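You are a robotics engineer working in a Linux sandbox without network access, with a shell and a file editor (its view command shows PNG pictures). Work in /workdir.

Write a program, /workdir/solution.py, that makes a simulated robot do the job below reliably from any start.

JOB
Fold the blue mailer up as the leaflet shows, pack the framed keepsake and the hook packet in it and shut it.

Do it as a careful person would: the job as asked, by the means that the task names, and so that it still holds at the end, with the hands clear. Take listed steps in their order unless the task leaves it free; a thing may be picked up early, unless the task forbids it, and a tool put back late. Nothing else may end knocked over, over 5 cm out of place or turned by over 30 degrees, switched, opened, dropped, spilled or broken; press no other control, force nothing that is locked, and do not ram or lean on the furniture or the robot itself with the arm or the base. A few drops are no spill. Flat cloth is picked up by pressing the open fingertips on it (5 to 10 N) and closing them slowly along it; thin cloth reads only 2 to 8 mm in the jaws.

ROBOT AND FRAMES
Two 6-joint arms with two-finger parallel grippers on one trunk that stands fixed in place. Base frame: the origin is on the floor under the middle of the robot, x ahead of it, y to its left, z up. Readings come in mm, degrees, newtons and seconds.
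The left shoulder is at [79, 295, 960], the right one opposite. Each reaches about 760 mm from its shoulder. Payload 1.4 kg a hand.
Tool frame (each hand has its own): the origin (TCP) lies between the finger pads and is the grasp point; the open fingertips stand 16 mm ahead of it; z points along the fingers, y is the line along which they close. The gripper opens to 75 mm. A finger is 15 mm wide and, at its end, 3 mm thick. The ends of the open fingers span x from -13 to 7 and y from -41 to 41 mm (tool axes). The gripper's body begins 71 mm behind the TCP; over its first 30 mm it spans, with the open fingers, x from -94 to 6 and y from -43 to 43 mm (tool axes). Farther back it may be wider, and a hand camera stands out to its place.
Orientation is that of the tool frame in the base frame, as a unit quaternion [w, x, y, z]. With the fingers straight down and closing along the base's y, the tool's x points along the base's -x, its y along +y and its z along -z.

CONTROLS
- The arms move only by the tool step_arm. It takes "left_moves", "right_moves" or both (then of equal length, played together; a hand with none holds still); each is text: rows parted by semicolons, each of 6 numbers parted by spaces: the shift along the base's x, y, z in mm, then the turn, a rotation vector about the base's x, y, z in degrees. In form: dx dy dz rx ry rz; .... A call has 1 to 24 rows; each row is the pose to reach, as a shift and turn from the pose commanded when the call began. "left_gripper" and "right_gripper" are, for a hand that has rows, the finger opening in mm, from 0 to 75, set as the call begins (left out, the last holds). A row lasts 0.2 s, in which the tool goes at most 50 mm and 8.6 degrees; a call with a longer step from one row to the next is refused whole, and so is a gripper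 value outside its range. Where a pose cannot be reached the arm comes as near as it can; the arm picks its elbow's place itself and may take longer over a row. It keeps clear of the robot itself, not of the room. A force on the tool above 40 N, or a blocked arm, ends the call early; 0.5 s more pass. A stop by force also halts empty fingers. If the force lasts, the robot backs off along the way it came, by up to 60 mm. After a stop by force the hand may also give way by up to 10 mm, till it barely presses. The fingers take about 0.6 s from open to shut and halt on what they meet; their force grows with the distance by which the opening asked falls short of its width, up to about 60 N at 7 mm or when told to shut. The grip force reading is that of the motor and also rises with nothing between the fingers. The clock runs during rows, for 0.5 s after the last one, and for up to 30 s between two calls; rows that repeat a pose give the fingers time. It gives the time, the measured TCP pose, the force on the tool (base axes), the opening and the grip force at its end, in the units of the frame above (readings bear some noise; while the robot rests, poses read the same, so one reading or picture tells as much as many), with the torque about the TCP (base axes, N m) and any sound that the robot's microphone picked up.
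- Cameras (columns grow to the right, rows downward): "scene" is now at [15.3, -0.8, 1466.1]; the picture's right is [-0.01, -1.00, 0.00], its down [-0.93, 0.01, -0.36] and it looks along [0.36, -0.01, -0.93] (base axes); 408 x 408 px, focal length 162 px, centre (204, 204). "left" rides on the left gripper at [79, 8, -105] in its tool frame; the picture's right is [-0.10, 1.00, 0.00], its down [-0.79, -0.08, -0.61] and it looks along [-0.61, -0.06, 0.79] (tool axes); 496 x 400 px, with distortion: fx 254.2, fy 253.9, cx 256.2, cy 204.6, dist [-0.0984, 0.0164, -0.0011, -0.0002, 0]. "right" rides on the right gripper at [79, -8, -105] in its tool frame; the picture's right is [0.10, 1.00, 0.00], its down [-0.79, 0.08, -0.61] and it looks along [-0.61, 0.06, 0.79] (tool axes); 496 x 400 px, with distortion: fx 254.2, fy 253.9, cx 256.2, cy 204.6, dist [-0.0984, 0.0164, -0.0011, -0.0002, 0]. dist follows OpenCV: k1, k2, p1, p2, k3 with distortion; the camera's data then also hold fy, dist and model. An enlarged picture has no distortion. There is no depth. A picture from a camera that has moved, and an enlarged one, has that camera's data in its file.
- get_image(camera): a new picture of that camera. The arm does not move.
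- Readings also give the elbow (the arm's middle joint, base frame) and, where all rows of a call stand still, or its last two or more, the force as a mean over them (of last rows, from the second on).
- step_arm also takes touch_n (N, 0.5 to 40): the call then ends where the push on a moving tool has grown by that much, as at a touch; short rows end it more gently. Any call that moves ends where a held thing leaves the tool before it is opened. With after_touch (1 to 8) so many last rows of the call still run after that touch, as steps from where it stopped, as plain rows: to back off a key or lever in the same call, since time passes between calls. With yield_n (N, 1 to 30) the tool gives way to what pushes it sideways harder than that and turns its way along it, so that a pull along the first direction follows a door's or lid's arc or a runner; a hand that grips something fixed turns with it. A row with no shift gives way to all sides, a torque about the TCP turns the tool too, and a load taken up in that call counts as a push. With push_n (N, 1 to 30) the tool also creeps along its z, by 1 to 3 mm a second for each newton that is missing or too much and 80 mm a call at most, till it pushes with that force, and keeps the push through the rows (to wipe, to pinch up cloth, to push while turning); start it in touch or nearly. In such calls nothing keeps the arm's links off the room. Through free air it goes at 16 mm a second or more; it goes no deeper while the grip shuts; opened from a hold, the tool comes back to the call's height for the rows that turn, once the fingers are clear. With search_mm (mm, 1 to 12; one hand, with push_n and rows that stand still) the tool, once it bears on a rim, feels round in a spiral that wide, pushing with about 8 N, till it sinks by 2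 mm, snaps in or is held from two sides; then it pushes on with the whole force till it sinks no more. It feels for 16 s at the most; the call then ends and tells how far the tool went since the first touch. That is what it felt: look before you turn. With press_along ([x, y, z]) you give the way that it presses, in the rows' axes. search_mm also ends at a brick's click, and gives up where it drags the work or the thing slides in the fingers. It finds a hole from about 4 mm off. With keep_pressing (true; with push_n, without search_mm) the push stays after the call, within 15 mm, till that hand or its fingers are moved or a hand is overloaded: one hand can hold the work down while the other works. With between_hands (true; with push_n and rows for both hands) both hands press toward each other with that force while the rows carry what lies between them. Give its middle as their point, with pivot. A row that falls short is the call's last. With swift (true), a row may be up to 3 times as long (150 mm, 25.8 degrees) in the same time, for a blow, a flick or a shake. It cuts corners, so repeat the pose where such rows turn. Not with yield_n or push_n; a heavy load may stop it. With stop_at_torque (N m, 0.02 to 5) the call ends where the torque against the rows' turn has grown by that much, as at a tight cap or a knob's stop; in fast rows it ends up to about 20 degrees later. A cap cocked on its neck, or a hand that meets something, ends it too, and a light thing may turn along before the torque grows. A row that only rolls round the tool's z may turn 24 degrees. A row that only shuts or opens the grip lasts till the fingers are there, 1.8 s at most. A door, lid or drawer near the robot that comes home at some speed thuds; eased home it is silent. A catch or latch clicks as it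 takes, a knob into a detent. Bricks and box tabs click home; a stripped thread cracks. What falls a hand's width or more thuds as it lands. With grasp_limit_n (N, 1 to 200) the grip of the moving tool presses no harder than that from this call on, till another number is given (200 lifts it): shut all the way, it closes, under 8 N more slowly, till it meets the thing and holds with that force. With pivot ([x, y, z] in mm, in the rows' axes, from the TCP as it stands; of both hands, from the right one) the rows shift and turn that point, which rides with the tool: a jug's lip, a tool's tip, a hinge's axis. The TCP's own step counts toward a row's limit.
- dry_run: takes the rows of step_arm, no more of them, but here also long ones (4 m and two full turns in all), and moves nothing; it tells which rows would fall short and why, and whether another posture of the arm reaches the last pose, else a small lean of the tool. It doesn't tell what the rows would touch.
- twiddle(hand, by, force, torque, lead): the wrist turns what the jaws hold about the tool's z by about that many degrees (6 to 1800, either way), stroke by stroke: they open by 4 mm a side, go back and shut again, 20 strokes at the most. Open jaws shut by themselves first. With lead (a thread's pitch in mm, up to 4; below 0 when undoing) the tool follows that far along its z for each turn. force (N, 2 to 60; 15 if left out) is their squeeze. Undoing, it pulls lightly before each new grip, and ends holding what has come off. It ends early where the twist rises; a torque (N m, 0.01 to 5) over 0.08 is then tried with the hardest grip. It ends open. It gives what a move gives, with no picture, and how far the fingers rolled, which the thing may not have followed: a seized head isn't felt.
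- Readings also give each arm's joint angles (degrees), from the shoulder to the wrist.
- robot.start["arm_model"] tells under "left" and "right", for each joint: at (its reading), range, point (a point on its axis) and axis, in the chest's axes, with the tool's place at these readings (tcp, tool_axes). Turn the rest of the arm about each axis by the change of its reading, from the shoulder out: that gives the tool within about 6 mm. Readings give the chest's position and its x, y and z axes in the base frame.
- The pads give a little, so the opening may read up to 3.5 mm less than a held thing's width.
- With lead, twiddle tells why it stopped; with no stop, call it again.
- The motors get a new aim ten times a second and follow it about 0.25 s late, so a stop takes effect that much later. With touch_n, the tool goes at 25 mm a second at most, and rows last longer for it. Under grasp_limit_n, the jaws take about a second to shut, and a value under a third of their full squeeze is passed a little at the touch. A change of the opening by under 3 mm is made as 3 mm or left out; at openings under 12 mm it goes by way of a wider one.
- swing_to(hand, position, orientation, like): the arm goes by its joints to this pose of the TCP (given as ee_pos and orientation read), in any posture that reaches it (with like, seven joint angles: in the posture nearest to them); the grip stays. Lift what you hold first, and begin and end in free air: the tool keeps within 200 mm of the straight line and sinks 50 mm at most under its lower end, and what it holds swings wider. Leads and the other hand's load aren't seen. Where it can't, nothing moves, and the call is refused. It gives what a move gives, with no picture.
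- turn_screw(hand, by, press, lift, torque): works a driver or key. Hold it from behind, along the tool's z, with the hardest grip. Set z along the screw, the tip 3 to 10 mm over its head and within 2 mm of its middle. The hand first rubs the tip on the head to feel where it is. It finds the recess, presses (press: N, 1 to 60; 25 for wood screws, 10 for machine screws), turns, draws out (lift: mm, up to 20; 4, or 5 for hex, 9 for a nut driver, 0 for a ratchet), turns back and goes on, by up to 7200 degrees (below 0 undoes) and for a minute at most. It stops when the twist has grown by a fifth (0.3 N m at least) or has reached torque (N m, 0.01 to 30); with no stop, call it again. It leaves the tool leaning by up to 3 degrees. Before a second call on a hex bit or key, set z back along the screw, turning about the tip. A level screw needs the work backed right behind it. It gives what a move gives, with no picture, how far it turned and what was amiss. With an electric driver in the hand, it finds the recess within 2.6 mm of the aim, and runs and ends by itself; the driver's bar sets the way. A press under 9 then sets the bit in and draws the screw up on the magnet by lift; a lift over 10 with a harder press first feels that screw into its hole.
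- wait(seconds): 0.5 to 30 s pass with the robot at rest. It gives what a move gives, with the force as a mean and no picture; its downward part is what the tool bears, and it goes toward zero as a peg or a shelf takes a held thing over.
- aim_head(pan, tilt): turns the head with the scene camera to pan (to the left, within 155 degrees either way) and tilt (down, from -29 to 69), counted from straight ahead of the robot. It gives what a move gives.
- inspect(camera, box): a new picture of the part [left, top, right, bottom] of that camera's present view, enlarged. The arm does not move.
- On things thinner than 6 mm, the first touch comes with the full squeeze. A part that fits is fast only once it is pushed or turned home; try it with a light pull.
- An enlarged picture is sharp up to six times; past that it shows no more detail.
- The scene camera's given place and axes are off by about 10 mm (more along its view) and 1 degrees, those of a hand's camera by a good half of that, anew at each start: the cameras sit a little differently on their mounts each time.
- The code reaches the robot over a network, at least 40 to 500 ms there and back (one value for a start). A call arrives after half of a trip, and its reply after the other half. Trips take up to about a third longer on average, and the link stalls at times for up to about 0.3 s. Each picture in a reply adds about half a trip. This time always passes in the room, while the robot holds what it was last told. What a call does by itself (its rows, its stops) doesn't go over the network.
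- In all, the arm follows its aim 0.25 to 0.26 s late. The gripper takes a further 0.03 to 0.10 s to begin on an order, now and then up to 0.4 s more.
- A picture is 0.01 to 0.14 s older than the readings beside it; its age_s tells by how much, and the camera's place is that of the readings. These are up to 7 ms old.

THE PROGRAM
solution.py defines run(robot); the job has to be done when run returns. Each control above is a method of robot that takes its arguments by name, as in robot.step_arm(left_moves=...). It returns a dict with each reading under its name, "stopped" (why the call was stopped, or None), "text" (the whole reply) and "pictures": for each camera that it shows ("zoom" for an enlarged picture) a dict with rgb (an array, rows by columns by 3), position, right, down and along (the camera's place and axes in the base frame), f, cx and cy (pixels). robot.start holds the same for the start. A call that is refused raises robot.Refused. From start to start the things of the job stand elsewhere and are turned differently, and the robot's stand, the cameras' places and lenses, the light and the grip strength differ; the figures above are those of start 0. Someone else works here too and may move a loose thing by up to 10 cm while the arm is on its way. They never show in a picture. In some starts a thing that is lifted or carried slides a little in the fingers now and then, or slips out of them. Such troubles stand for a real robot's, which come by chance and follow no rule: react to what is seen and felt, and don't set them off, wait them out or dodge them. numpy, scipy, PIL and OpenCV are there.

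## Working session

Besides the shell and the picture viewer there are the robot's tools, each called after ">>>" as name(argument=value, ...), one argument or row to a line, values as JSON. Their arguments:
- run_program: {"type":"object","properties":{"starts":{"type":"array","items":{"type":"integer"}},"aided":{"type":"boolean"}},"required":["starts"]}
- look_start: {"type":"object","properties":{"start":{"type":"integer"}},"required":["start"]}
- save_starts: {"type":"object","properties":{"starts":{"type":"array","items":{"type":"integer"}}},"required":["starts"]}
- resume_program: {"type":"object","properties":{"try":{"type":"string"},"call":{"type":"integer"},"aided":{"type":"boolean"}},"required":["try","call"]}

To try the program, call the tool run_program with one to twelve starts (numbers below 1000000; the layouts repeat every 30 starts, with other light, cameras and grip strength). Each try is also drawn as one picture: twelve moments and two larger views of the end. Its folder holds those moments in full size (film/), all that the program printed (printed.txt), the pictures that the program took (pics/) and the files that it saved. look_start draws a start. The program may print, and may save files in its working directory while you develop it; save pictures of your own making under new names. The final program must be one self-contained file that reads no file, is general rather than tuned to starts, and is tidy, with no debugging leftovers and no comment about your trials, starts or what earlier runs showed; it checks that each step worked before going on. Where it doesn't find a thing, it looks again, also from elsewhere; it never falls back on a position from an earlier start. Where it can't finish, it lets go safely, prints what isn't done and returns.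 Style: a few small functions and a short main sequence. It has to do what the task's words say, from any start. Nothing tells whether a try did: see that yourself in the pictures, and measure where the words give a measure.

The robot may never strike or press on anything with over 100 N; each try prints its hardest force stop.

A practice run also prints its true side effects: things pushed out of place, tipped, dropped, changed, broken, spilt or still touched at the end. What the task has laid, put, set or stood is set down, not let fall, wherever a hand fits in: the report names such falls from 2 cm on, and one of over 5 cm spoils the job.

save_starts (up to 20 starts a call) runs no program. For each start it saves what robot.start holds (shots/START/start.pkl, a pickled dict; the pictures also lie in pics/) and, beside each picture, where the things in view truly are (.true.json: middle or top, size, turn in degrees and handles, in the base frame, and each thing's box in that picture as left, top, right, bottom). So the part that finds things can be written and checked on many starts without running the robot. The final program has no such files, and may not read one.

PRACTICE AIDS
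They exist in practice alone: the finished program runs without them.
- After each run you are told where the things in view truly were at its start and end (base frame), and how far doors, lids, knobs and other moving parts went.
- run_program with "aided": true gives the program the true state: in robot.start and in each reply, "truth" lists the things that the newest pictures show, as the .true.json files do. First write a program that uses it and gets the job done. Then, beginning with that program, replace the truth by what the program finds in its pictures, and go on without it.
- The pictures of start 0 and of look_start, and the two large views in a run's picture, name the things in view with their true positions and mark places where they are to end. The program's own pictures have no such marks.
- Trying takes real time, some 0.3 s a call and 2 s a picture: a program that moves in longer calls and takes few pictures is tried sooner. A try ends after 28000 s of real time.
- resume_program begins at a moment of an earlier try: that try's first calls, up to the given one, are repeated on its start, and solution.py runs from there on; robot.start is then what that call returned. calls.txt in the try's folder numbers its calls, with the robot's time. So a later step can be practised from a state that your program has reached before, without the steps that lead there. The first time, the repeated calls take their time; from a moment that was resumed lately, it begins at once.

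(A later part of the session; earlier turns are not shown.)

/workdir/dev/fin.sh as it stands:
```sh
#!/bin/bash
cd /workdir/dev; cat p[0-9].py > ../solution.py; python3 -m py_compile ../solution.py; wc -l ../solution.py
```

```bash
cd /workdir/dev && cat p8.py
```

```text
# ---------------------------------------------------------------- packing

GOODS = {'framed keepsake': (88, 58, 17), 'hook packet': (70, 44, 17)}
BOARD, PICK_PITCH = 6, 27


def good_mask(view, name):
    """1 where a view has the colours of one of the goods; and where it has those of their wooden board."""
    red, blue, _ = tints(view)
    yellow = blue < np.minimum(-0.38, -2.2 * red - 0.08)
    mask = yellow if name == 'hook packet' else (blue > 0.08) & (red > -0.33)
    mask = cv2.morphologyEx(mask.astype(np.uint8), cv2.MORPH_OPEN, np.ones((3, 3)))
    closed = cv2.morphologyEx(mask, cv2.MORPH_CLOSE, np.ones((5, 5)))
    holes = ndimage.label(closed == 0)[0]
    small = np.bincount(holes.ravel())[holes] < 0.03 * mask.size
    return (closed | small).astype(np.float32), ((red > 0.06) & (blue < -0.06) & ~yellow).astype(np.float32)


def find_good(view, name, low, high, hidden=0):
    """Pose of the underside of one of the goods, its length along x, sought between two corners; or None."""
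    size, (mask, wood), low = np.array(GOODS[name]), good_mask(view, name), np.subtract(low, 70)
    above = view.from_above((2 * mask - 1) * (1 - hidden), low, np.add(high, 70) - low, 0.5, TABLE + 13)
    grid, best = np.moveaxis(np.mgrid[-70:70:2, -70:70:2], 0, 2), (0.4, None)
    for yaw in range(0, 180, 6):
        outside = (np.abs(grid @ rot(z=yaw)[:2, :2]) - size[:2] / 2).max(2)
        inner, ring = outside < 0, (outside > 8) & (outside < 18)
        pattern = np.float32(inner / inner.sum() - ring / ring.sum()) / 2
        _, score, _, (column, row) = cv2.minMaxLoc(cv2.matchTemplate(above, pattern, cv2.TM_CCORR))
        if score > best[0]:
            best = (score, np.array([*(low + 70 + 2 * np.array([row, column])), yaw]))
    if best[1] is None:
        return None

    def outline(place, height, margin=0, levels=(0, size[2])):
        corners = np.array(np.meshgrid(*[(-half - margin, half + margin) for half in size[:2] / 2], levels)).reshape(3, -1).T
        pixels = view.project(apply(raised(flat_pose(*place), height), corners))
        hull = cv2.convexHull(np.round(pixels * 16).astype(np.int32))
        return cv2.fillConvexPoly(np.zeros(mask.shape, np.uint8), hull, 255, cv2.LINE_AA, 4) / np.float32(255)

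    around = outline(best[1], 3, 22) - outline(best[1], 3, 6)
    height = BOARD * ((wood * around).sum() > 0.25 * around.sum())

    def cost(place):
        """The top has to have the colours; the sides, which lie in shade, may have them."""
        return ((0.4 * outline(place, height, levels=size[2:]) * (1 - mask) - outline(place, height) * mask) * (1 - hidden)).sum()

    fit = minimize(cost, best[1], method='Nelder-Mead',
                   options={'initial_simplex': best[1] + np.vstack([(0, 0, 0), 5 * np.eye(3)]), 'xatol': 0.3, 'fatol': 5})
    return raised(flat_pose(*fit.x), height)


def locate(rig, name):
    """Find one of the goods with the scene camera: first anywhere in reach, then in a close view."""
    for low, high in (((rig.edge, -470), (720, 260)), ((rig.edge, -620), (850, 550))):
        view = head_view(rig, [(*low, TABLE), (*high, TABLE), (low[0], high[1], TABLE)])
        found = find_good(view, name, low, high, arm_mask(rig, view))
        if found is not None:
            view = head_view(rig, found[:3, 3], 170)
            found = find_good(view, name, found[:2, 3] - 25, found[:2, 3] + 25, arm_mask(rig, view))
        if found is not None:
            return found
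    return None


def is_packed(rig, found):
    return found is not None and (np.abs(place_of(inv(rig.box) @ found)[:2]) < (48, 84)).all()


def clearance(rig, T):
    """How far a hand's camera, body and fingers stay from the mailer's walls and upright lid."""
    points = apply(inv(rig.box) @ T, [(87, 0, -115)] + [(x, y, z) for x, z in ((-60, -70), (0, -70), (0, 0)) for y in (-35, 35)])
    blocks = (((0, 0, 0), (63, 105, 64)), ((62, 0, 0), (4, 144, 238)))
    return min(np.linalg.norm(np.maximum(np.abs(points - middle) - half, 0), axis=1).min() for middle, half in blocks) - 25


def clears_body(rig, side, way):
    """Whether the robot tells that an arm can swing to these poses, and a little nearer, without meeting its body."""
    arm = rig.arms[side]
    joints = [arm.joints_for(pose(p=(-10, 0, 0)) @ T, READY) for T in way]
    poses = [arm.chain(q)[0] for q in [*np.linspace(arm.q, joints[0], 8)[1:-1], *joints]]
    return 'body' not in rig.call('dry_run', **{side + '_moves': arm.rows(poses)})['text']


def lean_of(T):
    return np.degrees(np.arccos(-T[2, 2]))


def grasp_pose(rig, found):
    """The right hand's pose for taking a thing across its width, from the end that suits the arm and clears the mailer."""
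    def miss(T):
        return sum(gap(arm.true(arm.joints_for(T, READY)), T))

    def cost(T):
        q = arm.joints_for(T, READY)
        near_limits = -min(np.minimum(q - arm.low, arm.high - q)[3:].min(), 40)
        in_the_way = clearance(rig, T) < 20 or apply(T, (87, 0, -115))[0] < 185
        return 10 * miss(T) + near_limits + 150 * in_the_way - 6 * lean_of(T)

    arm = rig.arms['right']
    poses = [found @ pose(R, (-(7 + 0.4 * less) * cosd(yaw), 0, 6) - R @ TIP)
             for yaw in (0, 180) for less in (0, 7, 14) for R in [hand(yaw, 0, PICK_PITCH - less)]]
    least = min(map(miss, poses))
    poses = sorted((T for T in poses if miss(T) < least + 10), key=lambda T: cost(T) + cost(raised(T, 50)))
    return next((T for T in poses if clears_body(rig, 'right', [raised(T, 110), raised(T, 40), T])), min(poses, key=lean_of))


def pick(rig, name, found):
    """Hover over one of the goods until the hand's camera shows it between the fingers, then take it."""
    rig.move(grip={'right': 75}, grasp_limit_n=200)
    grasp = grasp_pose(rig, found)
    come(rig, 'right', raised(grasp, 110))
    for _ in range(3):
        rig.move(right=raised(grasp, 34))
        rig.settle('right', within=2)
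        view = hand_view(rig, 'right')
        now = find_good(view, name, found[:2, 3] - 30, found[:2, 3] + 30)
        if now is None:
            break
        u, v, turn = place_of(inv(found) @ now)
        turn = (turn + 90) % 180 - 90
        if abs(turn) > 25:
            break
        step = found @ pose(rot(z=turn), (u, v, now[2, 3] - found[2, 3])) @ inv(found)
        found, grasp = step @ found, step @ grasp
        if abs(u) < 15 and abs(v) < 8 and abs(turn) < 7:
            rig.move(right=[raised(grasp, 22), grasp], pace=10, hold=1)
            if (rig.arms['right'].true() - grasp)[2, 3] > 16:
                raise Mishap(f'the fingers did not get down beside the {name}')
            rig.move(grip={'right': 0}, grasp_limit_n=20, hold=7)
            if -7 < rig.arms['right'].opening - GOODS[name][1] < 7:
                rig.taken_at = grasp
                return
            rig.move(grip={'right': 75}, grasp_limit_n=200, hold=3)
            break
    raise Mishap(f'the {name} is no longer where it was')


def put_in(rig, name, found, slot):
    """Carry one of the goods low over the table, lift it over the side wall and set it down at a slot (u, v, height)."""
    def go(way, **options):
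        rig.move(right=way, carrying=True, **options)
        if arm.opening < 15:
            rig.taken_at = None
            raise Mishap(f'the {name} slipped out of the fingers')

    def at(u, v, height, yaw=0):
        return tool(rig, (u - shy, v, height + 6), hand(yaw, 0, pitch))

    def round_by(v):
        corners = np.array([start, (start[0], min(start[1], v), *start[2:]), (-12, v, 38, 0), (-12, -190, 38, 0)])
        return [at(*(a + t * (b - a))) for a, b in zip(corners, corners[1:]) if (a != b).any() for t in np.linspace(0.125, 1, 8)]

    arm = rig.arms['right']
    pick(rig, name, found)
    pitch = lean_of(arm.goal)
    shy = 1.3 * (PICK_PITCH - pitch)   # a steeper hand has to stay farther from the upright lid
    go(raised(arm.goal, 4))
    held = inv(rig.box) @ arm.goal
    start = np.r_[apply(held, TIP)[:2] + (shy, 0), 38, place_of(held @ pose(DOWN))[2]]
    go(at(*start))
    go(min(map(round_by, range(-190, -360, -20)), key=lambda way: sum(max(0, 22 - clearance(rig, T)) for T in way)))
    try:
        confirm(rig)
    except Mishap:
        look(rig, {}, hands_away=False)
        if (np.abs(place_of(rig.box) - (410, 100, 0)) > (75, 160, 14)).any():
            raise
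    go([at(-12, -175, 84), at(-8, slot[1], 84), at(*slot[:2], 62), at(*slot[:2], slot[2] + 16)])
    rig.settle('right', within=2)
    go(at(*slot[:2], slot[2] - 2), pace=6, hold=1)
    rig.move(grip={'right': min(arm.opening + 11, 75)}, grasp_limit_n=200, hold=2)
    rig.taken_at = None
    rig.move(right=[at(*slot[:2], slot[2] + 30), at(-12, slot[1], 95), aside(rig, 'right')])


def free_slot(rig, name, others):
    """Where to set one of the goods in the mailer: beside those that are in it, or else on top of them."""
    for v in (32, -32) if name == 'framed keepsake' else (-39, 39):
        for other, found in others.items():
            u0, v0, turn = place_of(inv(rig.box) @ found)
            if abs(v - v0) < np.abs((sind(turn), cosd(turn))) @ GOODS[other][:2] / 2 + GOODS[name][1] / 2 + 9:
                break
        else:
            return 0, v, CARD
    return np.clip(u0, -8, 4), np.clip(v0, -32, 32), CARD + GOODS[other][2]


# ---------------------------------------------------------------- shutting

SPRING = 3.2   # N mm per degree of the lid's and the tuck flap's creases


def fold_wing(rig, side):
    """Sweep a wing round with one finger, the lid giving way a little, and squeeze it toward the lid."""
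    def at(before, beyond, opening=66):
        """One finger so far before the lid's face and beyond its edge; the other one stays behind the lid."""
        place = on_panel(rig, 'lid', (188, s * (92 + beyond), before))
        return tool(rig, place, hand(-90 * s, 0, 62), (-8, -s * opening / 2, 16))

    s, rest, holder = SIDES[side], rig.angles[f'{side} wing'], rig.arms[OTHER[side]]
    rig.move(grip={side: 66}, grasp_limit_n=200)
    grab_front(rig, holder.side, 25)
    look(rig, {}, hands_away=False)
    come(rig, side, raised(at(-24, 130), 30))
    rig.move(**{side: at(-24, 36)})
    rig.settle(side, within=2)
    crease = apply(rig.box, on_panel(rig, 'lid', (188, s * 92, 0)))
    in_hand = apply(inv(holder.true()), crease)
    for angle, give in ((8, 14), (13, 19), (23, 21), (46, 17), (60, 13), (74, 9), (86, 4), (98, 1), (114, 0), (130, 0)):
        load, dragged = np.clip((angle - rest) / 13, 0, 1), np.clip(apply(holder.true(), in_hand) - crease, -12, 12) * (1.25, 1, 0)
        force = rig.box[:3, :3] @ (-cosd(angle), -s * sind(angle), 0) * load * (0.6 + angle / 50)
        T = pose(p=dragged) @ at(41 * sind(angle) + give * load, 36 * cosd(angle) - 4 * sind(angle))
        rig.move(pace=10, rows=2, ease=False, push={side: force}, **{side: T})
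    for opening, beyond in ((38, -30), (26, -33), (14 if rest < 80 else 12.5, -35)):
        rig.move(grip={side: opening}, pace=10, rows=3, **{side: at(opening - CARD / 2, beyond, opening)})
    rig.call('wait', seconds=10)
    rig.move(grip={side: 70}, hold=2, **{side: at(62, -10, 70)})
    rig.move(**{side: [at(62, 60, 70), raised(at(40, 130), 30)]})
    let_go_front(rig, holder.side)


def hold_rim(rig):
    """Pin the mailer by the top of its right wall."""
    on_rim = tool(rig, (-12, -100, 64), hand(0, 30, 22))
    come(rig, 'right')
    rig.move(right=[raised(on_rim, 60), raised(on_rim, 10)], grip={'right': 0}, grasp_limit_n=200)
    rig.settle('right')
    confirm(rig)
    rig.move(right=on_rim, pace=5, push={'right': (0, 0, -4)})
    rig.move(right=on_rim, push={'right': (0, 0, -9)})


def crease_tuck(rig, peak=110):
    """Pinch the tuck flap and bend it over until its crease keeps a set."""
    def at(lid, tuck, out=0):
        along = np.array([cosd(50), sind(50), 0])
        R = np.array([np.cross((0, 0, 1), along), (0, 0, -1), -along]).T
        return panel_frames(rig.box, {**rig.angles, 'lid': lid, 'tuck': tuck})['tuck'] @ pose(R, (272, 15, 0) + out * along)

    def load(lid, tuck):
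        return {'left': np.r_[rig.box[:3, :3] @ ((tuck - lid) / 38, 0, -3), -rig.box[:3, 1] * 3.5 * tuck]}

    lid, tuck, leftward = rig.angles['lid'], rig.angles['tuck'], pose(p=rig.box[:3, 1] * 90)
    rig.move(grip={'left': 60}, grasp_limit_n=200)
    come(rig, 'left', leftward @ at(lid, tuck, 70))
    hold_rim(rig)
    rig.move(left=[at(lid, tuck, 60), at(lid, tuck)])
    rig.settle('left', within=2)
    pinch(rig, 'left')
    for stage in ((0, 35), (-5, 70), (-14, 96), (-21, peak)):
        if stage[1] > tuck:
            rig.move(left=at(*stage), push=load(*stage), pace=12)
    rig.call('wait', seconds=10)
    rig.move(left=[at(-8, 92), at(8, 70)])
    rig.move(grip={'left': 45}, hold=2)
    rig.move(left=[at(8, 70, 70), leftward @ at(8, 70, 70)])
    stand_back(rig, 'right')


def shut_lid(rig):
    """Push the lid over by its tuck flap, squeeze the flap in behind the front wall, then press the lid home."""
    def inward(angle):
        return rig.box[:3, :3] @ (-cosd(angle), 0, -sind(angle))

    def at(tip, lean, finger):
        return tool(rig, tip, rot(y=-lean) @ hand(-90, 0, 15), CORNER + (0, finger, 0))

    def on_lid(lid):
        return on_panel(rig, 'lid', (242.5 - far, 5, -CARD / 2), lid=lid)

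    def moment(angle, rest):
        return SPRING * min(angle - rest, 0.34 * angle + 8.6)

    def astride(lid, tuck, opening=None):
        """One fingertip on the flap and, unless an opening is given, the other on the lid; neither has to slide."""
        lid, tuck = max(lid, first), max(tuck, rest)
        tip = on_panel(rig, 'tuck', (242.5 + near, 5, -CARD / 2), lid=lid, tuck=tuck)
        across, on_tuck = on_lid(lid) - tip, moment(tuck, rest) / near
        lower = inward(lid + tuck - 90) / (120 * sind(tuck)) if opening else inward(lid) / (120 - far)
        force = on_tuck * inward(lid + tuck) + (moment(lid, first) - on_tuck * (near + 120 * cosd(tuck))) * lower
        opening = opening or np.linalg.norm(across)
        return at(tip, max(np.degrees(np.arctan2(across[2], across[0])), -3), -opening / 2), opening, force

    def press(lid, opening, lean, force):
        return at(on_lid(lid), lean, opening / 2), opening, force * inward(lid)

    if rig.box[0, 3] < rig.edge + 55:
        raise GiveUp('shutting the lid, with the mailer too near the edge of the table')
    rest, first, near, far = rig.angles['tuck'], rig.angles['lid'], 32, 36
    tucked = first > 70
    start, opening, _ = press(first, 75, 0, 0) if tucked else astride(first, rest, 56)
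    rig.move(grip={'left': opening}, grasp_limit_n=200)
    come(rig, 'left', pose(p=rig.box[:3, :3] @ (-60, 110, 55)) @ start)
    hold_rim(rig)
    rig.move(left=[pose(p=rig.box[:3, :3] @ (-40, 40, 50)) @ start, raised(start, 30), raised(start, 9)])
    rig.settle('left', within=2)
    if not tucked:
        lowering = [astride(*stage, 56) for stage in ((0, 82), (11, 85), (22, 88), (32, 90), (42, 92), (50, 94))]
        squeezing = [astride(*stage) for stage in ((52, 98), (54, 107), (56, 115), (61, 116), (67, 116), (73, 114))]
        rig.force_through('left', lowering + squeezing, most=4, pace=8)
        rig.force_through('left', [press(76, 48, 28, 4), press(79, 58, 16, 4), press(83, 75, 6, 4)], most=0, pace=8)
    rig.force_through('left', [press(88, 75, 2, 6), press(92, 75, 0, 9), press(94, 75, 0, 13)], most=0, pace=8)
    rig.call('wait', seconds=15)
    stand_back(rig, 'left')
    stand_back(rig, 'right')
    rig.call('wait', seconds=10)


def lid_is_shut(rig):
    """From above a lid that is ajar looks shut, so see it from the side with the left hand's camera."""
    if rig.angles['lid'] < 25:
        return False
    come(rig, 'left', tool(rig, (0, 195, 135), hand(-90, 0, 56)))
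    rig.call('wait', seconds=0.5)
    view = hand_view(rig, 'left')
    fingers = np.zeros(view.rgb.shape[:2], np.uint8)
    fingers[int(view.project(apply(rig.arms['left'].true(), (7, 38, 16)))[1]) - 6:] = 1
    rig.angles = fit_mailer(view, fingers, rig.box, rig.angles, {'lid': (20, 93)})[1]
    park(rig, 'left')
    return rig.angles['lid'] > 86
```

```bash
cd /workdir/dev && ./fin.sh && grep -nE "truth|pickle|open\(|imwrite|Dev\b" ../solution.py; python3 -m pyflakes ../solution.py 2>&1 | head; md5sum ../solution.py
```

```text
1644 ../solution.py
python3.13: No module named pyflakes
865d7e7378bcad1094e572b8e695c942  ../solution.py
```

>>> run_program(
  starts=[270,271,272,273,274,275,276,277,278,279],
)

```text
start 270: the program ran to its end; ended at 1322 s after 603 calls; force stops 0; side effects: none; picture: runs/070_start270/film.png
truly, at the start (base frame, mm): blue mailer middle [340.0, 251.0, 741.0], turned -85.0 degrees; framed keepsake middle [439.0, -239.0, 754.0], turned 145.0 degrees; blue mailer inside top [344.0, 252.0, 743.0], turned -85.0 degrees; hook packet middle [505.0, -158.0, 754.0], turned 136.0 degrees; blue mailer front wall middle [249.0, 244.0, 741.0], turned to 0.0 degrees (shut 90.0, open 0.0); blue mailer back wall middle [432.0, 259.0, 741.0], turned to -0.0 degrees (shut 90.0, open 0.0); blue mailer right outer wall middle [351.0, 118.0, 741.0], turned to 0.0 degrees (shut 90.0, open 0.0); blue mailer right front ear middle [260.0, 117.0, 741.0], turned to -0.0 degrees (shut 90.0, open 0.0); blue mailer left outer wall middle [329.0, 385.0, 741.0], turned to 0.0 degrees (shut 90.0, open 0.0); blue mailer left front ear middle [240.0, 371.0, 741.0], turned to -0.0 degrees (shut 90.0, open 0.0); blue mailer right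 wall top middle [354.0, 84.0, 741.0], turned to 0.0 degrees (shut 90.0, open 0.0); blue mailer right back ear middle [441.0, 131.0, 741.0], turned to 0.0 degrees (shut 90.0, open 0.0); blue mailer left wall top middle [327.0, 419.0, 741.0], turned to 0.0 degrees (shut 90.0, open 0.0); blue mailer left back ear middle [420.0, 385.0, 741.0], turned to 0.0 degrees (shut 90.0, open 0.0); blue mailer right inner wall middle [356.0, 51.0, 741.0], turned to 0.0 degrees (shut 90.0, open 0.0); blue mailer left inner wall middle [324.0, 452.0, 741.0], turned to 0.0 degrees (shut 90.0, open 0.0)
truly, at the end (base frame, mm): blue mailer left wall top middle [392.0, 173.0, 803.0], turned to 80.5 degrees (shut 90.0, open 0.0); blue mailer left outer wall middle [391.0, 177.0, 772.0], turned to 89.6 degrees (shut 90.0, open 0.0); goods board middle [467.0, -204.0, 743.0], turned 141.0 degrees; blue mailer left inner wall middle [392.0, 170.0, 774.0], turned to 98.7 degrees (shut 90.0, open 0.0); blue mailer left lid wing middle [392.0, 165.0, 778.0], turned to 91.5 degrees (shut 90.0, open 0.0)
truly, parts that move: blue mailer front wall turns from 90 (shut) to 0 (open) degrees: 0 at the start, 0 to 146.1 on the way, 89.4 at the end; blue mailer back wall turns from 90 (shut) to 0 (open) degrees: -0 at the start, -2.3 to 143.6 on the way, 90.7 at the end; blue mailer right outer wall turns from 90 (shut) to 0 (open) degrees: 0 at the start, 0 to 90.4 on the way, 89.6 at the end; blue mailer right front ear turns from 90 (shut) to 0 (open) degrees: -0 at the start, -27.2 to 140.8 on the way, 89.5 at the end; blue mailer left outer wall turns from 90 (shut) to 0 (open) degrees: 0 at the start, 0 to 90.4 on the way, 89.6 at the end; blue mailer left front ear turns from 90 (shut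) to 0 (open) degrees: -0 at the start, -27.2 to 146.9 on the way, 89.5 at the end; blue mailer right wall top turns from 90 (shut) to 0 (open) degrees: 0 at the start, 0 to 98.3 on the way, 80.9 at the end; blue mailer right back ear turns from 90 (shut) to 0 (open) degrees: 0 at the start, -16.4 to 149.1 on the way, 89.6 at the end

start 271: the program ran to its end; ended at 1454 s after 631 calls; force stops 0; side effects: none; picture: runs/070_start271/film.png
truly, at the start (base frame, mm): blue mailer middle [388.0, 97.0, 741.0], turned -56.0 degrees; framed keepsake middle [455.0, -242.0, 754.0], turned 16.0 degrees; blue mailer inside top [391.0, 99.0, 743.0], turned -56.0 degrees; hook packet middle [477.0, -344.0, 754.0], turned 7.0 degrees; blue mailer front wall middle [311.0, 46.0, 741.0], turned to 0.0 degrees (shut 90.0, open 0.0); blue mailer left front ear middle [242.0, 153.0, 741.0], turned to -0.0 degrees (shut 90.0, open 0.0); blue mailer left outer wall middle [314.0, 209.0, 741.0], turned to 0.0 degrees (shut 90.0, open 0.0); blue mailer left wall top middle [295.0, 237.0, 741.0], turned to 0.0 degrees (shut 90.0, open 0.0); blue mailer back wall middle [465.0, 148.0, 741.0], turned to -0.0 degrees (shut 90.0, open 0.0); blue mailer left inner wall middle [276.0, 265.0, 741.0], turned to 0.0 degrees (shut 90.0, open 0.0); blue mailer left back ear middle [393.0, 253.0, 741.0], turned to 0.0 degrees (shut 90.0, open 0.0); blue mailer right front ear middle [383.0, -59.0, 741.0], turned to -0.0 degrees (shut 90.0, open 0.0); blue mailer right outer wall middle [462.0, -14.0, 741.0], turned to 0.0 degrees (shut 90.0, open 0.0); blue mailer right wall top middle [481.0, -43.0, 741.0], turned to 0.0 degrees (shut 90.0, open 0.0); blue mailer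 right back ear middle [534.0, 41.0, 741.0], turned to 0.0 degrees (shut 90.0, open 0.0); blue mailer lid middle [540.0, 198.0, 741.0], turned to -0.0 degrees (shut 90.0, open 0.0)
truly, at the end (base frame, mm): goods board middle [464.0, -286.0, 743.0], turned 12.0 degrees; blue mailer left wall top middle [406.0, 153.0, 803.0], turned to 80.5 degrees (shut 90.0, open 0.0); blue mailer left outer wall middle [406.0, 156.0, 772.0], turned to 89.6 degrees (shut 90.0, open 0.0); blue mailer left inner wall middle [406.0, 149.0, 774.0], turned to 98.8 degrees (shut 90.0, open 0.0); blue mailer left lid wing middle [406.0, 145.0, 778.0], turned to 89.0 degrees (shut 90.0, open 0.0)
truly, parts that move: blue mailer front wall turns from 90 (shut) to 0 (open) degrees: 0 at the start, 0 to 145.1 on the way, 89.4 at the end; blue mailer left front ear turns from 90 (shut) to 0 (open) degrees: -0 at the start, -24.4 to 146.2 on the way, 89.5 at the end; blue mailer left outer wall turns from 90 (shut) to 0 (open) degrees: 0 at the start, 0 to 90.4 on the way, 89.6 at the end; blue mailer left wall top turns from 90 (shut) to 0 (open) degrees: 0 at the start, 0 to 99 on the way, 80.5 at the end; blue mailer back wall turns from 90 (shut) to 0 (open) degrees: -0 at the start, -0.1 to 143.9 on the way, 90.7 at the end; blue mailer left inner wall turns from 90 (shut) to 0 (open) degrees: 0 at the start, 0 to 107.7 on the way, 98.8 at the end; blue mailer left back ear turns from 90 (shut) to 0 (open) degrees: 0 at the start, -18 to 150.5 on the way, 89.6 at the end; blue mailer right front ear turns from 90 (shut) to 0 (open) degrees: -0 at the start, -24.4 to 143.5 on the way, 89.5 at the end

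start 272: the program ran to its end; ended at 1525 s after 604 calls; force stops 0; side effects: none; picture: runs/070_start272/film.png
truly, at the start (base frame, mm): blue mailer middle [449.0, 174.0, 741.0], turned -86.0 degrees; framed keepsake middle [644.0, -199.0, 754.0], turned -60.0 degrees; blue mailer inside top [453.0, 174.0, 743.0], turned -86.0 degrees; hook packet middle [550.0, -244.0, 754.0], turned -69.0 degrees; blue mailer left inner wall middle [436.0, 374.0, 741.0], turned to 0.0 degrees (shut 90.0, open 0.0); blue mailer left wall top middle [438.0, 341.0, 741.0], turned to 0.0 degrees (shut 90.0, open 0.0); blue mailer left front ear middle [350.0, 295.0, 741.0], turned to -0.0 degrees (shut 90.0, open 0.0); blue mailer left outer wall middle [440.0, 307.0, 741.0], turned to 0.0 degrees (shut 90.0, open 0.0); blue mailer left back ear middle [531.0, 307.0, 741.0], turned to 0.0 degrees (shut 90.0, open 0.0); blue mailer front wall middle [357.0, 168.0, 741.0], turned to 0.0 degrees (shut 90.0, open 0.0); blue mailer left lid wing middle [624.0, 300.0, 741.0], turned to 0.0 degrees (shut 90.0, open 0.0)
truly, at the end (base frame, mm): blue mailer left wall top middle [392.0, 160.0, 803.0], turned to 80.5 degrees (shut 90.0, open 0.0); blue mailer left outer wall middle [392.0, 163.0, 772.0], turned to 89.6 degrees (shut 90.0, open 0.0); blue mailer left inner wall middle [392.0, 156.0, 774.0], turned to 98.7 degrees (shut 90.0, open 0.0); blue mailer left lid wing middle [393.0, 151.0, 778.0], turned to 91.6 degrees (shut 90.0, open 0.0)
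truly, parts that move: blue mailer left inner wall turns from 90 (shut) to 0 (open) degrees: 0 at the start, 0 to 108.4 on the way, 98.7 at the end; blue mailer left wall top turns from 90 (shut) to 0 (open) degrees: 0 at the start, 0 to 99.5 on the way, 80.5 at the end; blue mailer left front ear turns from 90 (shut) to 0 (open) degrees: -0 at the start, -27.9 to 143.4 on the way, 89.5 at the end; blue mailer left outer wall turns from 90 (shut) to 0 (open) degrees: 0 at the start, 0 to 90.4 on the way, 89.6 at the end; blue mailer left back ear turns from 90 (shut) to 0 (open) degrees: 0 at the start, -19.1 to 150.9 on the way, 89.6 at the end; blue mailer front wall turns from 90 (shut) to 0 (open) degrees: 0 at the start, 0 to 146.9 on the way, 89.4 at the end; blue mailer left lid wing turns from 90 (shut) to 0 (open) degrees: 0 at the start, 0 to 153.1 on the way, 91.6 at the end; blue mailer back wall turns from 90 (shut) to 0 (open) degrees: -0 at the start, -0 to 144.3 on the way, 90.7 at the end

start 273: the program ran to its end; ended at 1319 s after 557 calls; force stops 0; side effects: none; picture: runs/070_start273/film.png
truly, at the start (base frame, mm): blue mailer middle [344.0, 115.0, 741.0], turned -63.0 degrees; framed keepsake middle [397.0, -209.0, 754.0], turned 77.0 degrees; blue mailer inside top [348.0, 117.0, 743.0], turned -63.0 degrees; hook packet middle [497.0, -240.0, 754.0], turned 68.0 degrees; blue mailer front wall middle [263.0, 73.0, 741.0], turned to 0.0 degrees (shut 90.0, open 0.0); blue mailer back wall middle [426.0, 157.0, 741.0], turned to -0.0 degrees (shut 90.0, open 0.0); blue mailer right front ear middle [322.0, -40.0, 741.0], turned to -0.0 degrees (shut 90.0, open 0.0); blue mailer right outer wall middle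 [406.0, -4.0, 741.0], turned to 0.0 degrees (shut 90.0, open 0.0); blue mailer left front ear middle [206.0, 187.0, 741.0], turned to -0.0 degrees (shut 90.0, open 0.0); blue mailer left outer wall middle [283.0, 234.0, 741.0], turned to 0.0 degrees (shut 90.0, open 0.0); blue mailer right wall top middle [421.0, -34.0, 741.0], turned to 0.0 degrees (shut 90.0, open 0.0); blue mailer left wall top middle [268.0, 265.0, 741.0], turned to 0.0 degrees (shut 90.0, open 0.0); blue mailer right back ear middle [483.0, 43.0, 741.0], turned to 0.0 degrees (shut 90.0, open 0.0); blue mailer left back ear middle [367.0, 270.0, 741.0], turned to 0.0 degrees (shut 90.0, open 0.0); blue mailer right inner wall middle [436.0, -64.0, 741.0], turned to 0.0 degrees (shut 90.0, open 0.0); blue mailer left inner wall middle [253.0, 294.0, 741.0], turned to 0.0 degrees (shut 90.0, open 0.0)
truly, at the end (base frame, mm): blue mailer middle [395.0, 70.0, 741.0], turned -87.0 degrees; goods board middle [440.0, -222.0, 743.0], turned 73.0 degrees; blue mailer left wall top middle [390.0, 170.0, 803.0], turned to 80.5 degrees (shut 90.0, open 0.0); blue mailer left outer wall middle [389.0, 173.0, 772.0], turned to 89.6 degrees (shut 90.0, open 0.0); blue mailer left inner wall middle [390.0, 166.0, 774.0], turned to 98.8 degrees (shut 90.0, open 0.0); blue mailer left lid wing middle [391.0, 160.0, 778.0], turned to 93.0 degrees (shut 90.0, open 0.0)
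truly, parts that move: blue mailer front wall turns from 90 (shut) to 0 (open) degrees: 0 at the start, 0 to 146.3 on the way, 89.4 at the end; blue mailer back wall turns from 90 (shut) to 0 (open) degrees: -0 at the start, -0 to 144.3 on the way, 90.7 at the end; blue mailer right front ear turns from 90 (shut) to 0 (open) degrees: -0 at the start, -27.8 to 143.5 on the way, 89.5 at the end; blue mailer right outer wall turns from 90 (shut) to 0 (open) degrees: 0 at the start, 0 to 90.4 on the way, 89.6 at the end; blue mailer left front ear turns from 90 (shut) to 0 (open) degrees: -0 at the start, -27.8 to 146.5 on the way, 89.5 at the end; blue mailer left outer wall turns from 90 (shut) to 0 (open) degrees: 0 at the start, 0 to 90.4 on the way, 89.6 at the end; blue mailer right wall top turns from 90 (shut) to 0 (open) degrees: 0 at the start, 0 to 98.2 on the way, 80.5 at the end; blue mailer left wall top turns from 90 (shut) to 0 (open) degrees: 0 at the start, 0 to 99.4 on the way, 80.5 at the end

start 274: the program ran to its end; ended at 1280 s after 541 calls; force stops 0; side effects: none; picture: runs/070_start274/film.png
truly, at the start (base frame, mm): blue mailer middle [381.0, 49.0, 741.0], turned -83.0 degrees; framed keepsake middle [427.0, -342.0, 754.0], turned -140.0 degrees; blue mailer inside top [385.0, 49.0, 743.0], turned -83.0 degrees; hook packet middle [366.0, -256.0, 754.0], turned -149.0 degrees; blue mailer front wall middle [290.0, 37.0, 741.0], turned to 0.0 degrees (shut 90.0, open 0.0); blue mailer right inner wall middle [406.0, -151.0, 741.0], turned to 0.0 degrees (shut 90.0, open 0.0); blue mailer right wall top middle [402.0, -118.0, 741.0], turned to 0.0 degrees (shut 90.0, open 0.0); goods board middle [401.0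, -305.0, 743.0], turned -144.0 degrees; blue mailer right front ear middle [307.0, -89.0, 741.0], turned to -0.0 degrees (shut 90.0, open 0.0); blue mailer left front ear middle [275.0, 164.0, 741.0], turned to -0.0 degrees (shut 90.0, open 0.0); blue mailer right outer wall middle [398.0, -84.0, 741.0], turned to 0.0 degrees (shut 90.0, open 0.0); blue mailer left outer wall middle [364.0, 182.0, 741.0], turned to 0.0 degrees (shut 90.0, open 0.0); blue mailer left wall top middle [360.0, 215.0, 741.0], turned to 0.0 degrees (shut 90.0, open 0.0); blue mailer right back ear middle [487.0, -66.0, 741.0], turned to 0.0 degrees (shut 90.0, open 0.0); blue mailer back wall middle [473.0, 60.0, 741.0], turned to -0.0 degrees (shut 90.0, open 0.0); blue mailer left inner wall middle [356.0, 248.0, 741.0], turned to 0.0 degrees (shut 90.0, open 0.0)
truly, at the end (base frame, mm): goods board middle [401.0, -305.0, 743.0], turned -144.0 degrees; blue mailer left wall top middle [402.0, 165.0, 803.0], turned to 80.7 degrees (shut 90.0, open 0.0); blue mailer left outer wall middle [402.0, 169.0, 772.0], turned to 89.6 degrees (shut 90.0, open 0.0); blue mailer left inner wall middle [402.0, 161.0, 774.0], turned to 98.6 degrees (shut 90.0, open 0.0); blue mailer left lid wing middle [402.0, 157.0, 778.0], turned to 89.0 degrees (shut 90.0, open 0.0)
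truly, parts that move: blue mailer front wall turns from 90 (shut) to 0 (open) degrees: 0 at the start, 0 to 145.1 on the way, 89.3 at the end; blue mailer right inner wall turns from 90 (shut) to 0 (open) degrees: 0 at the start, 0 to 110.7 on the way, 98.8 at the end; blue mailer right wall top turns from 90 (shut) to 0 (open) degrees: 0 at the start, 0 to 98.4 on the way, 80.5 at the end; blue mailer right front ear turns from 90 (shut) to 0 (open) degrees: -0 at the start, -24.1 to 141.2 on the way, 89.5 at the end; blue mailer left front ear turns from 90 (shut) to 0 (open) degrees: -0 at the start, -24.1 to 143.5 on the way, 89.5 at the end; blue mailer right outer wall turns from 90 (shut) to 0 (open) degrees: 0 at the start, 0 to 90.4 on the way, 89.6 at the end; blue mailer left outer wall turns from 90 (shut) to 0 (open) degrees: 0 at the start, 0 to 90.4 on the way, 89.6 at the end; blue mailer left wall top turns from 90 (shut) to 0 (open) degrees: 0 at the start, 0 to 99.7 on the way, 80.7 at the end

start 275: the program ran to its end; ended at 1338 s after 609 calls; force stops 0; side effects: none; picture: runs/070_start275/film.png
truly, at the start (base frame, mm): blue mailer middle [458.0, 234.0, 741.0], turned -93.0 degrees; framed keepsake middle [639.0, -152.0, 754.0], turned -101.0 degrees; blue mailer inside top [462.0, 234.0, 743.0], turned -93.0 degrees; hook packet middle [537.0, -125.0, 754.0], turned -110.0 degrees; blue mailer front wall middle [367.0, 239.0, 741.0], turned to 0.0 degrees (shut 90.0, open 0.0); blue mailer left front ear middle [375.0, 366.0, 741.0], turned to -0.0 degrees (shut 90.0, open 0.0); blue mailer right front ear middle [361.0, 112.0, 741.0], turned to -0.0 degrees (shut 90.0, open 0.0); blue mailer left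 outer wall middle [466.0, 368.0, 741.0], turned to 0.0 degrees (shut 90.0, open 0.0); blue mailer left wall top middle [468.0, 402.0, 741.0], turned to 0.0 degrees (shut 90.0, open 0.0); blue mailer right outer wall middle [451.0, 100.0, 741.0], turned to 0.0 degrees (shut 90.0, open 0.0); blue mailer left inner wall middle [469.0, 435.0, 741.0], turned to 0.0 degrees (shut 90.0, open 0.0); blue mailer back wall middle [550.0, 229.0, 741.0], turned to -0.0 degrees (shut 90.0, open 0.0); blue mailer right wall top middle [449.0, 67.0, 741.0], turned to 0.0 degrees (shut 90.0, open 0.0); blue mailer left back ear middle [556.0, 356.0, 741.0], turned to 0.0 degrees (shut 90.0, open 0.0); blue mailer right inner wall middle [447.0, 33.0, 741.0], turned to 0.0 degrees (shut 90.0, open 0.0); blue mailer right back ear middle [542.0, 102.0, 741.0], turned to 0.0 degrees (shut 90.0, open 0.0)
truly, at the end (base frame, mm): blue mailer left wall top middle [405.0, 163.0, 803.0], turned to 80.3 degrees (shut 90.0, open 0.0); blue mailer left outer wall middle [405.0, 166.0, 772.0], turned to 89.6 degrees (shut 90.0, open 0.0); blue mailer left inner wall middle [405.0, 159.0, 774.0], turned to 98.9 degrees (shut 90.0, open 0.0); blue mailer left lid wing middle [406.0, 153.0, 778.0], turned to 95.2 degrees (shut 90.0, open 0.0)
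truly, parts that move: blue mailer front wall turns from 90 (shut) to 0 (open) degrees: 0 at the start, 0 to 144.6 on the way, 89.4 at the end; blue mailer left front ear turns from 90 (shut) to 0 (open) degrees: -0 at the start, -22.7 to 143.7 on the way, 89.5 at the end; blue mailer right front ear turns from 90 (shut) to 0 (open) degrees: -0 at the start, -22.7 to 142.5 on the way, 89.5 at the end; blue mailer left outer wall turns from 90 (shut) to 0 (open) degrees: 0 at the start, 0 to 90.4 on the way, 89.6 at the end; blue mailer left wall top turns from 90 (shut) to 0 (open) degrees: 0 at the start, 0 to 99.7 on the way, 80.3 at the end; blue mailer right outer wall turns from 90 (shut) to 0 (open) degrees: 0 at the start, 0 to 90.4 on the way, 89.6 at the end; blue mailer left inner wall turns from 90 (shut) to 0 (open) degrees: 0 at the start, 0 to 111.1 on the way, 98.9 at the end; blue mailer back wall turns from 90 (shut) to 0 (open) degrees: -0 at the start, -0 to 143.9 on the way, 90.8 at the end

start 276: the program ran to its end; ended at 1542 s after 588 calls; force stops 0; side effects: none; picture: runs/070_start276/film.png
truly, at the start (base frame, mm): blue mailer middle [372.0, 51.0, 741.0], turned -91.0 degrees; framed keepsake middle [372.0, -333.0, 754.0], turned 138.0 degrees; blue mailer inside top [376.0, 51.0, 743.0], turned -91.0 degrees; hook packet middle [447.0, -260.0, 754.0], turned 129.0 degrees; blue mailer front wall middle [280.0, 52.0, 741.0], turned to 0.0 degrees (shut 90.0, open 0.0); goods board middle [404.0, -302.0, 743.0], turned 134.0 degrees; blue mailer left front ear middle [283.0, 179.0, 741.0], turned to -0.0 degrees (shut 90.0, open 0.0); blue mailer right inner wall middle [369.0, -150.0, 741.0], turned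 to 0.0 degrees (shut 90.0, open 0.0); blue mailer right front ear middle [280.0, -75.0, 741.0], turned to -0.0 degrees (shut 90.0, open 0.0); blue mailer right wall top middle [370.0, -117.0, 741.0], turned to 0.0 degrees (shut 90.0, open 0.0); blue mailer left outer wall middle [373.0, 185.0, 741.0], turned to 0.0 degrees (shut 90.0, open 0.0); blue mailer right outer wall middle [370.0, -83.0, 741.0], turned to 0.0 degrees (shut 90.0, open 0.0); blue mailer left wall top middle [374.0, 219.0, 741.0], turned to 0.0 degrees (shut 90.0, open 0.0); blue mailer back wall middle [464.0, 50.0, 741.0], turned to -0.0 degrees (shut 90.0, open 0.0); blue mailer left inner wall middle [374.0, 252.0, 741.0], turned to 0.0 degrees (shut 90.0, open 0.0); blue mailer right back ear middle [461.0, -78.0, 741.0], turned to 0.0 degrees (shut 90.0, open 0.0)
truly, at the end (base frame, mm): goods board middle [404.0, -302.0, 743.0], turned 134.0 degrees; blue mailer left wall top middle [398.0, 150.0, 803.0], turned to 80.8 degrees (shut 90.0, open 0.0); blue mailer left outer wall middle [398.0, 154.0, 772.0], turned to 89.6 degrees (shut 90.0, open 0.0); blue mailer left inner wall middle [398.0, 146.0, 774.0], turned to 98.5 degrees (shut 90.0, open 0.0); blue mailer left lid wing middle [399.0, 141.0, 778.0], turned to 93.7 degrees (shut 90.0, open 0.0)
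truly, parts that move: blue mailer front wall turns from 90 (shut) to 0 (open) degrees: 0 at the start, 0 to 144.8 on the way, 89.4 at the end; blue mailer left front ear turns from 90 (shut) to 0 (open) degrees: -0 at the start, -23.5 to 146.6 on the way, 89.5 at the end; blue mailer right inner wall turns from 90 (shut) to 0 (open) degrees: 0 at the start, 0 to 112.4 on the way, 98.9 at the end; blue mailer right front ear turns from 90 (shut) to 0 (open) degrees: -0 at the start, -23.5 to 143.6 on the way, 89.5 at the end; blue mailer right wall top turns from 90 (shut) to 0 (open) degrees: 0 at the start, 0 to 98.6 on the way, 80.3 at the end; blue mailer left outer wall turns from 90 (shut) to 0 (open) degrees: 0 at the start, 0 to 90.4 on the way, 89.6 at the end; blue mailer right outer wall turns from 90 (shut) to 0 (open) degrees: 0 at the start, 0 to 90.4 on the way, 89.6 at the end; blue mailer left wall top turns from 90 (shut) to 0 (open) degrees: 0 at the start, 0 to 99.7 on the way, 80.8 at the end

start 277: the program ran to its end; ended at 1190 s after 508 calls; force stops 0; side effects: none; picture: runs/070_start277/film.png
truly, at the start (base frame, mm): blue mailer middle [384.0, 87.0, 741.0], turned -97.0 degrees; framed keepsake middle [438.0, -250.0, 754.0], turned 37.0 degrees; blue mailer inside top [388.0, 87.0, 743.0], turned -97.0 degrees; hook packet middle [495.0, -339.0, 754.0], turned 28.0 degrees; blue mailer left inner wall middle [408.0, 287.0, 741.0], turned to 0.0 degrees (shut 90.0, open 0.0); blue mailer left front ear middle [309.0, 225.0, 741.0], turned to -0.0 degrees (shut 90.0, open 0.0); blue mailer left wall top middle [404.0, 254.0, 741.0], turned to 0.0 degrees (shut 90.0, open 0.0); blue mailer left outer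 wall middle [400.0, 220.0, 741.0], turned to 0.0 degrees (shut 90.0, open 0.0); goods board middle [463.0, -288.0, 743.0], turned 33.0 degrees; blue mailer left back ear middle [489.0, 203.0, 741.0], turned to 0.0 degrees (shut 90.0, open 0.0); blue mailer front wall middle [293.0, 98.0, 741.0], turned to 0.0 degrees (shut 90.0, open 0.0)
truly, at the end (base frame, mm): goods board middle [463.0, -288.0, 743.0], turned 33.0 degrees; blue mailer left wall top middle [396.0, 163.0, 803.0], turned to 80.8 degrees (shut 90.0, open 0.0); blue mailer left outer wall middle [397.0, 167.0, 772.0], turned to 89.6 degrees (shut 90.0, open 0.0); blue mailer left inner wall middle [396.0, 159.0, 774.0], turned to 98.4 degrees (shut 90.0, open 0.0); blue mailer left lid wing middle [397.0, 153.0, 778.0], turned to 95.6 degrees (shut 90.0, open 0.0)
truly, parts that move: blue mailer left inner wall turns from 90 (shut) to 0 (open) degrees: 0 at the start, 0 to 109.2 on the way, 98.4 at the end; blue mailer left front ear turns from 90 (shut) to 0 (open) degrees: -0 at the start, -27.9 to 146 on the way, 89.5 at the end; blue mailer left wall top turns from 90 (shut) to 0 (open) degrees: 0 at the start, 0 to 99.3 on the way, 80.8 at the end; blue mailer left outer wall turns from 90 (shut) to 0 (open) degrees: 0 at the start, 0 to 90.4 on the way, 89.6 at the end; blue mailer left back ear turns from 90 (shut) to 0 (open) degrees: 0 at the start, -18.5 to 147.1 on the way, 89.6 at the end; blue mailer front wall turns from 90 (shut) to 0 (open) degrees: 0 at the start, 0 to 146.9 on the way, 89.4 at the end; blue mailer right inner wall turns from 90 (shut) to 0 (open) degrees: 0 at the start, 0 to 110.7 on the way, 97.6 at the end; blue mailer left lid wing turns from 90 (shut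) to 0 (open) degrees: 0 at the start, 0 to 160.1 on the way, 95.6 at the end

start 278: the program ran to its end; ended at 1406 s after 577 calls; force stops 0; side effects: none; picture: runs/070_start278/film.png
truly, at the start (base frame, mm): blue mailer middle [484.0, 198.0, 741.0], turned -81.0 degrees; framed keepsake middle [497.0, -134.0, 754.0], turned 94.0 degrees; blue mailer inside top [488.0, 199.0, 743.0], turned -81.0 degrees; hook packet middle [602.0, -134.0, 754.0], turned 85.0 degrees; blue mailer left inner wall middle [451.0, 397.0, 741.0], turned to 0.0 degrees (shut 90.0, open 0.0); blue mailer left wall top middle [456.0, 364.0, 741.0], turned to 0.0 degrees (shut 90.0, open 0.0); blue mailer left front ear middle [374.0, 309.0, 741.0], turned to -0.0 degrees (shut 90.0, open 0.0); blue mailer left outer wall middle [462.0, 330.0, 741.0], turned to 0.0 degrees (shut 90.0, open 0.0); blue mailer left back ear middle [553.0, 339.0, 741.0], turned to 0.0 degrees (shut 90.0, open 0.0); blue mailer front wall middle [393.0, 183.0, 741.0], turned to 0.0 degrees (shut 90.0, open 0.0); goods board middle [542.0, -134.0, 743.0], turned 90.0 degrees
truly, at the end (base frame, mm): blue mailer middle [430.0, 95.0, 741.0], turned -88.0 degrees; blue mailer left wall top middle [426.0, 196.0, 803.0], turned to 80.8 degrees (shut 90.0, open 0.0); blue mailer left outer wall middle [426.0, 199.0, 772.0], turned to 89.6 degrees (shut 90.0, open 0.0); blue mailer left inner wall middle [426.0, 192.0, 774.0], turned to 98.4 degrees (shut 90.0, open 0.0); blue mailer left lid wing middle [427.0, 187.0, 778.0], turned to 90.2 degrees (shut 90.0, open 0.0); blue mailer front wall middle [368.0, 93.0, 772.0], turned to 89.4 degrees (shut 90.0, open 0.0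); blue mailer tuck flap middle [371.0, 94.0, 771.0], turned to 88.1 degrees (shut 90.0, open 0.0); blue mailer lid middle [430.0, 95.0, 800.0], turned to 91.4 degrees (shut 90.0, open 0.0)
truly, parts that move: blue mailer left inner wall turns from 90 (shut) to 0 (open) degrees: 0 at the start, 0 to 107.4 on the way, 98.4 at the end; blue mailer left wall top turns from 90 (shut) to 0 (open) degrees: 0 at the start, 0 to 99.7 on the way, 80.8 at the end; blue mailer left front ear turns from 90 (shut) to 0 (open) degrees: -0 at the start, -14 to 149 on the way, 89.5 at the end; blue mailer left outer wall turns from 90 (shut) to 0 (open) degrees: 0 at the start, 0 to 90.4 on the way, 89.6 at the end; blue mailer left back ear turns from 90 (shut) to 0 (open) degrees: 0 at the start, -7 to 141.6 on the way, 89.6 at the end; blue mailer front wall turns from 90 (shut) to 0 (open) degrees: 0 at the start, 0 to 141.5 on the way, 89.4 at the end; blue mailer left lid wing turns from 90 (shut) to 0 (open) degrees: 0 at the start, 0 to 151.4 on the way, 90.2 at the end; blue mailer back wall turns from 90 (shut) to 0 (open) degrees: -0 at the start, -1.5 to 144 on the way, 90.7 at the end
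Trying again: the hook packet is no longer where it was

start 279: the program ran to its end; ended at 1533 s after 649 calls; force stops 0; side effects: none; picture: runs/070_start279/film.png
truly, at the start (base frame, mm): blue mailer middle [445.0, 162.0, 741.0], turned -114.0 degrees; framed keepsake middle [543.0, -333.0, 754.0], turned -158.0 degrees; blue mailer inside top [448.0, 160.0, 743.0], turned -114.0 degrees; hook packet middle [510.0, -233.0, 754.0], turned -167.0 degrees; blue mailer left front ear middle [414.0, 315.0, 741.0], turned to -0.0 degrees (shut 90.0, open 0.0); blue mailer front wall middle [361.0, 199.0, 741.0], turned to 0.0 degrees (shut 90.0, open 0.0); goods board middle [529.0, -290.0, 743.0], turned -162.0 degrees; blue mailer left inner wall middle [527.0, 346.0, 741.0], turned to 0.0 degrees (shut 90.0, open 0.0); blue mailer left wall top middle [513.0, 315.0, 741.0], turned to 0.0 degrees (shut 90.0, open 0.0); blue mailer left outer wall middle [499.0, 284.0, 741.0], turned to 0.0 degrees (shut 90.0, open 0.0)
truly, at the end (base frame, mm): blue mailer middle [411.0, 64.0, 741.0], turned -89.0 degrees; blue mailer left wall top middle [409.0, 164.0, 803.0], turned to 80.7 degrees (shut 90.0, open 0.0); goods board middle [529.0, -290.0, 743.0], turned -162.0 degrees; blue mailer left outer wall middle [409.0, 167.0, 772.0], turned to 89.6 degrees (shut 90.0, open 0.0); blue mailer left inner wall middle [409.0, 160.0, 774.0], turned to 98.5 degrees (shut 90.0, open 0.0); blue mailer left lid wing middle [410.0, 155.0, 778.0], turned to 93.5 degrees (shut 90.0, open 0.0)
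truly, parts that move: blue mailer left front ear turns from 90 (shut) to 0 (open) degrees: -0 at the start, -20.3 to 141.5 on the way, 89.5 at the end; blue mailer front wall turns from 90 (shut) to 0 (open) degrees: 0 at the start, 0 to 143.7 on the way, 89.4 at the end; blue mailer left inner wall turns from 90 (shut) to 0 (open) degrees: 0 at the start, 0 to 110.7 on the way, 98.5 at the end; blue mailer left wall top turns from 90 (shut) to 0 (open) degrees: 0 at the start, 0 to 99.7 on the way, 80.7 at the end; blue mailer left outer wall turns from 90 (shut) to 0 (open) degrees: 0 at the start, 0 to 90.4 on the way, 89.6 at the end; blue mailer left back ear turns from 90 (shut) to 0 (open) degrees: 0 at the start, -18.6 to 147.7 on the way, 89.6 at the end; blue mailer back wall turns from 90 (shut) to 0 (open) degrees: -0 at the start, -0.1 to 144.2 on the way, 90.7 at the end; blue mailer right front ear turns from 90 (shut) to 0 (open) degrees: -0 at the start, -20.3 to 147.2 on the way, 89.5 at the end
```

```bash
cd /workdir && md5sum solution.py && for s in 270 271 272 273 274 275 276 277 278 279; do echo "$s: $(cat runs/070_start$s/printed.txt | tr '\n' '|')"; done; ls runs/070_start270 runs/070_start270/film; ls runs/070_start270/pics | tail -40 | tr '\n' ' '; cat dev/mont.py
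```

```text
865d7e7378bcad1094e572b8e695c942  solution.py
270: 
271: 
272: 
273: 
274: 
275: 
276: 
277: 
278: Trying again: the hook packet is no longer where it was|
279: 
runs/070_start270:
calls.txt
film
film.png
pics
printed.txt
solution.py

runs/070_start270/film:
00_0s.png
01_53s.png
02_91s.png
03_147s.png
04_210s.png
05_324s.png
06_452s.png
07_661s.png
08_779s.png
09_962s.png
10_1126s.png
11_1322s.png
489_zoom.json 489_zoom.png 490_zoom.json 490_zoom.png 491_zoom.json 491_zoom.png 492_zoom.json 492_zoom.png 493_zoom.json 493_zoom.png 495_zoom.json 495_zoom.png 496_zoom.json 496_zoom.png 502_zoom.json 502_zoom.png 509_zoom.json 509_zoom.png 514_zoom.json 514_zoom.png 517_zoom.json 517_zoom.png 542_zoom.json 542_zoom.png 547_zoom.json 547_zoom.png 550_zoom.json 550_zoom.png 576_zoom.json 576_zoom.png 583_zoom.json 583_zoom.png 603_zoom.json 603_zoom.png 612_zoom.json 612_zoom.png 655_zoom.json 655_zoom.png 658_left.json 658_left.png import sys,cv2,numpy as np,glob,os
def mont(files,cols=3,out='/tmp/m.png',w=None,gamma=1.0):
    ims=[]
    for f in files:
        im=cv2.imread(f)
        if gamma!=1: im=(255*(im/255.)**gamma).astype(np.uint8)
        if w: im=cv2.resize(im,(w,int(im.shape[0]*w/im.shape[1])),interpolation=cv2.INTER_CUBIC if w>im.shape[1] else cv2.INTER_AREA)
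        cv2.putText(im,os.path.basename(f)[:-4],(4,14),0,.5,(0,255,255),1); ims.append(im)
    H=max(i.shape[0] for i in ims);W=max(i.shape[1] for i in ims)
    ims=[cv2.copyMakeBorder(i,0,H-i.shape[0],0,W-i.shape[1],0) for i in ims]
    while len(ims)%cols: ims.append(np.zeros((H,W,3),np.uint8))
    cv2.imwrite(out,np.vstack([np.hstack(ims[i:i+cols]) for i in range(0,len(ims),cols)]))
if __name__=='__main__':
    import argparse
    a=argparse.ArgumentParser();a.add_argument('f',nargs='+');a.add_argument('-c',type=int,default=3);a.add_argument('-o',default='/tmp/m.png');a.add_argument('-w',type=int);a.add_argument('-g',type=float,default=1)
    a=a.parse_args();mont(a.f,a.c,a.o,a.w,a.g)
```

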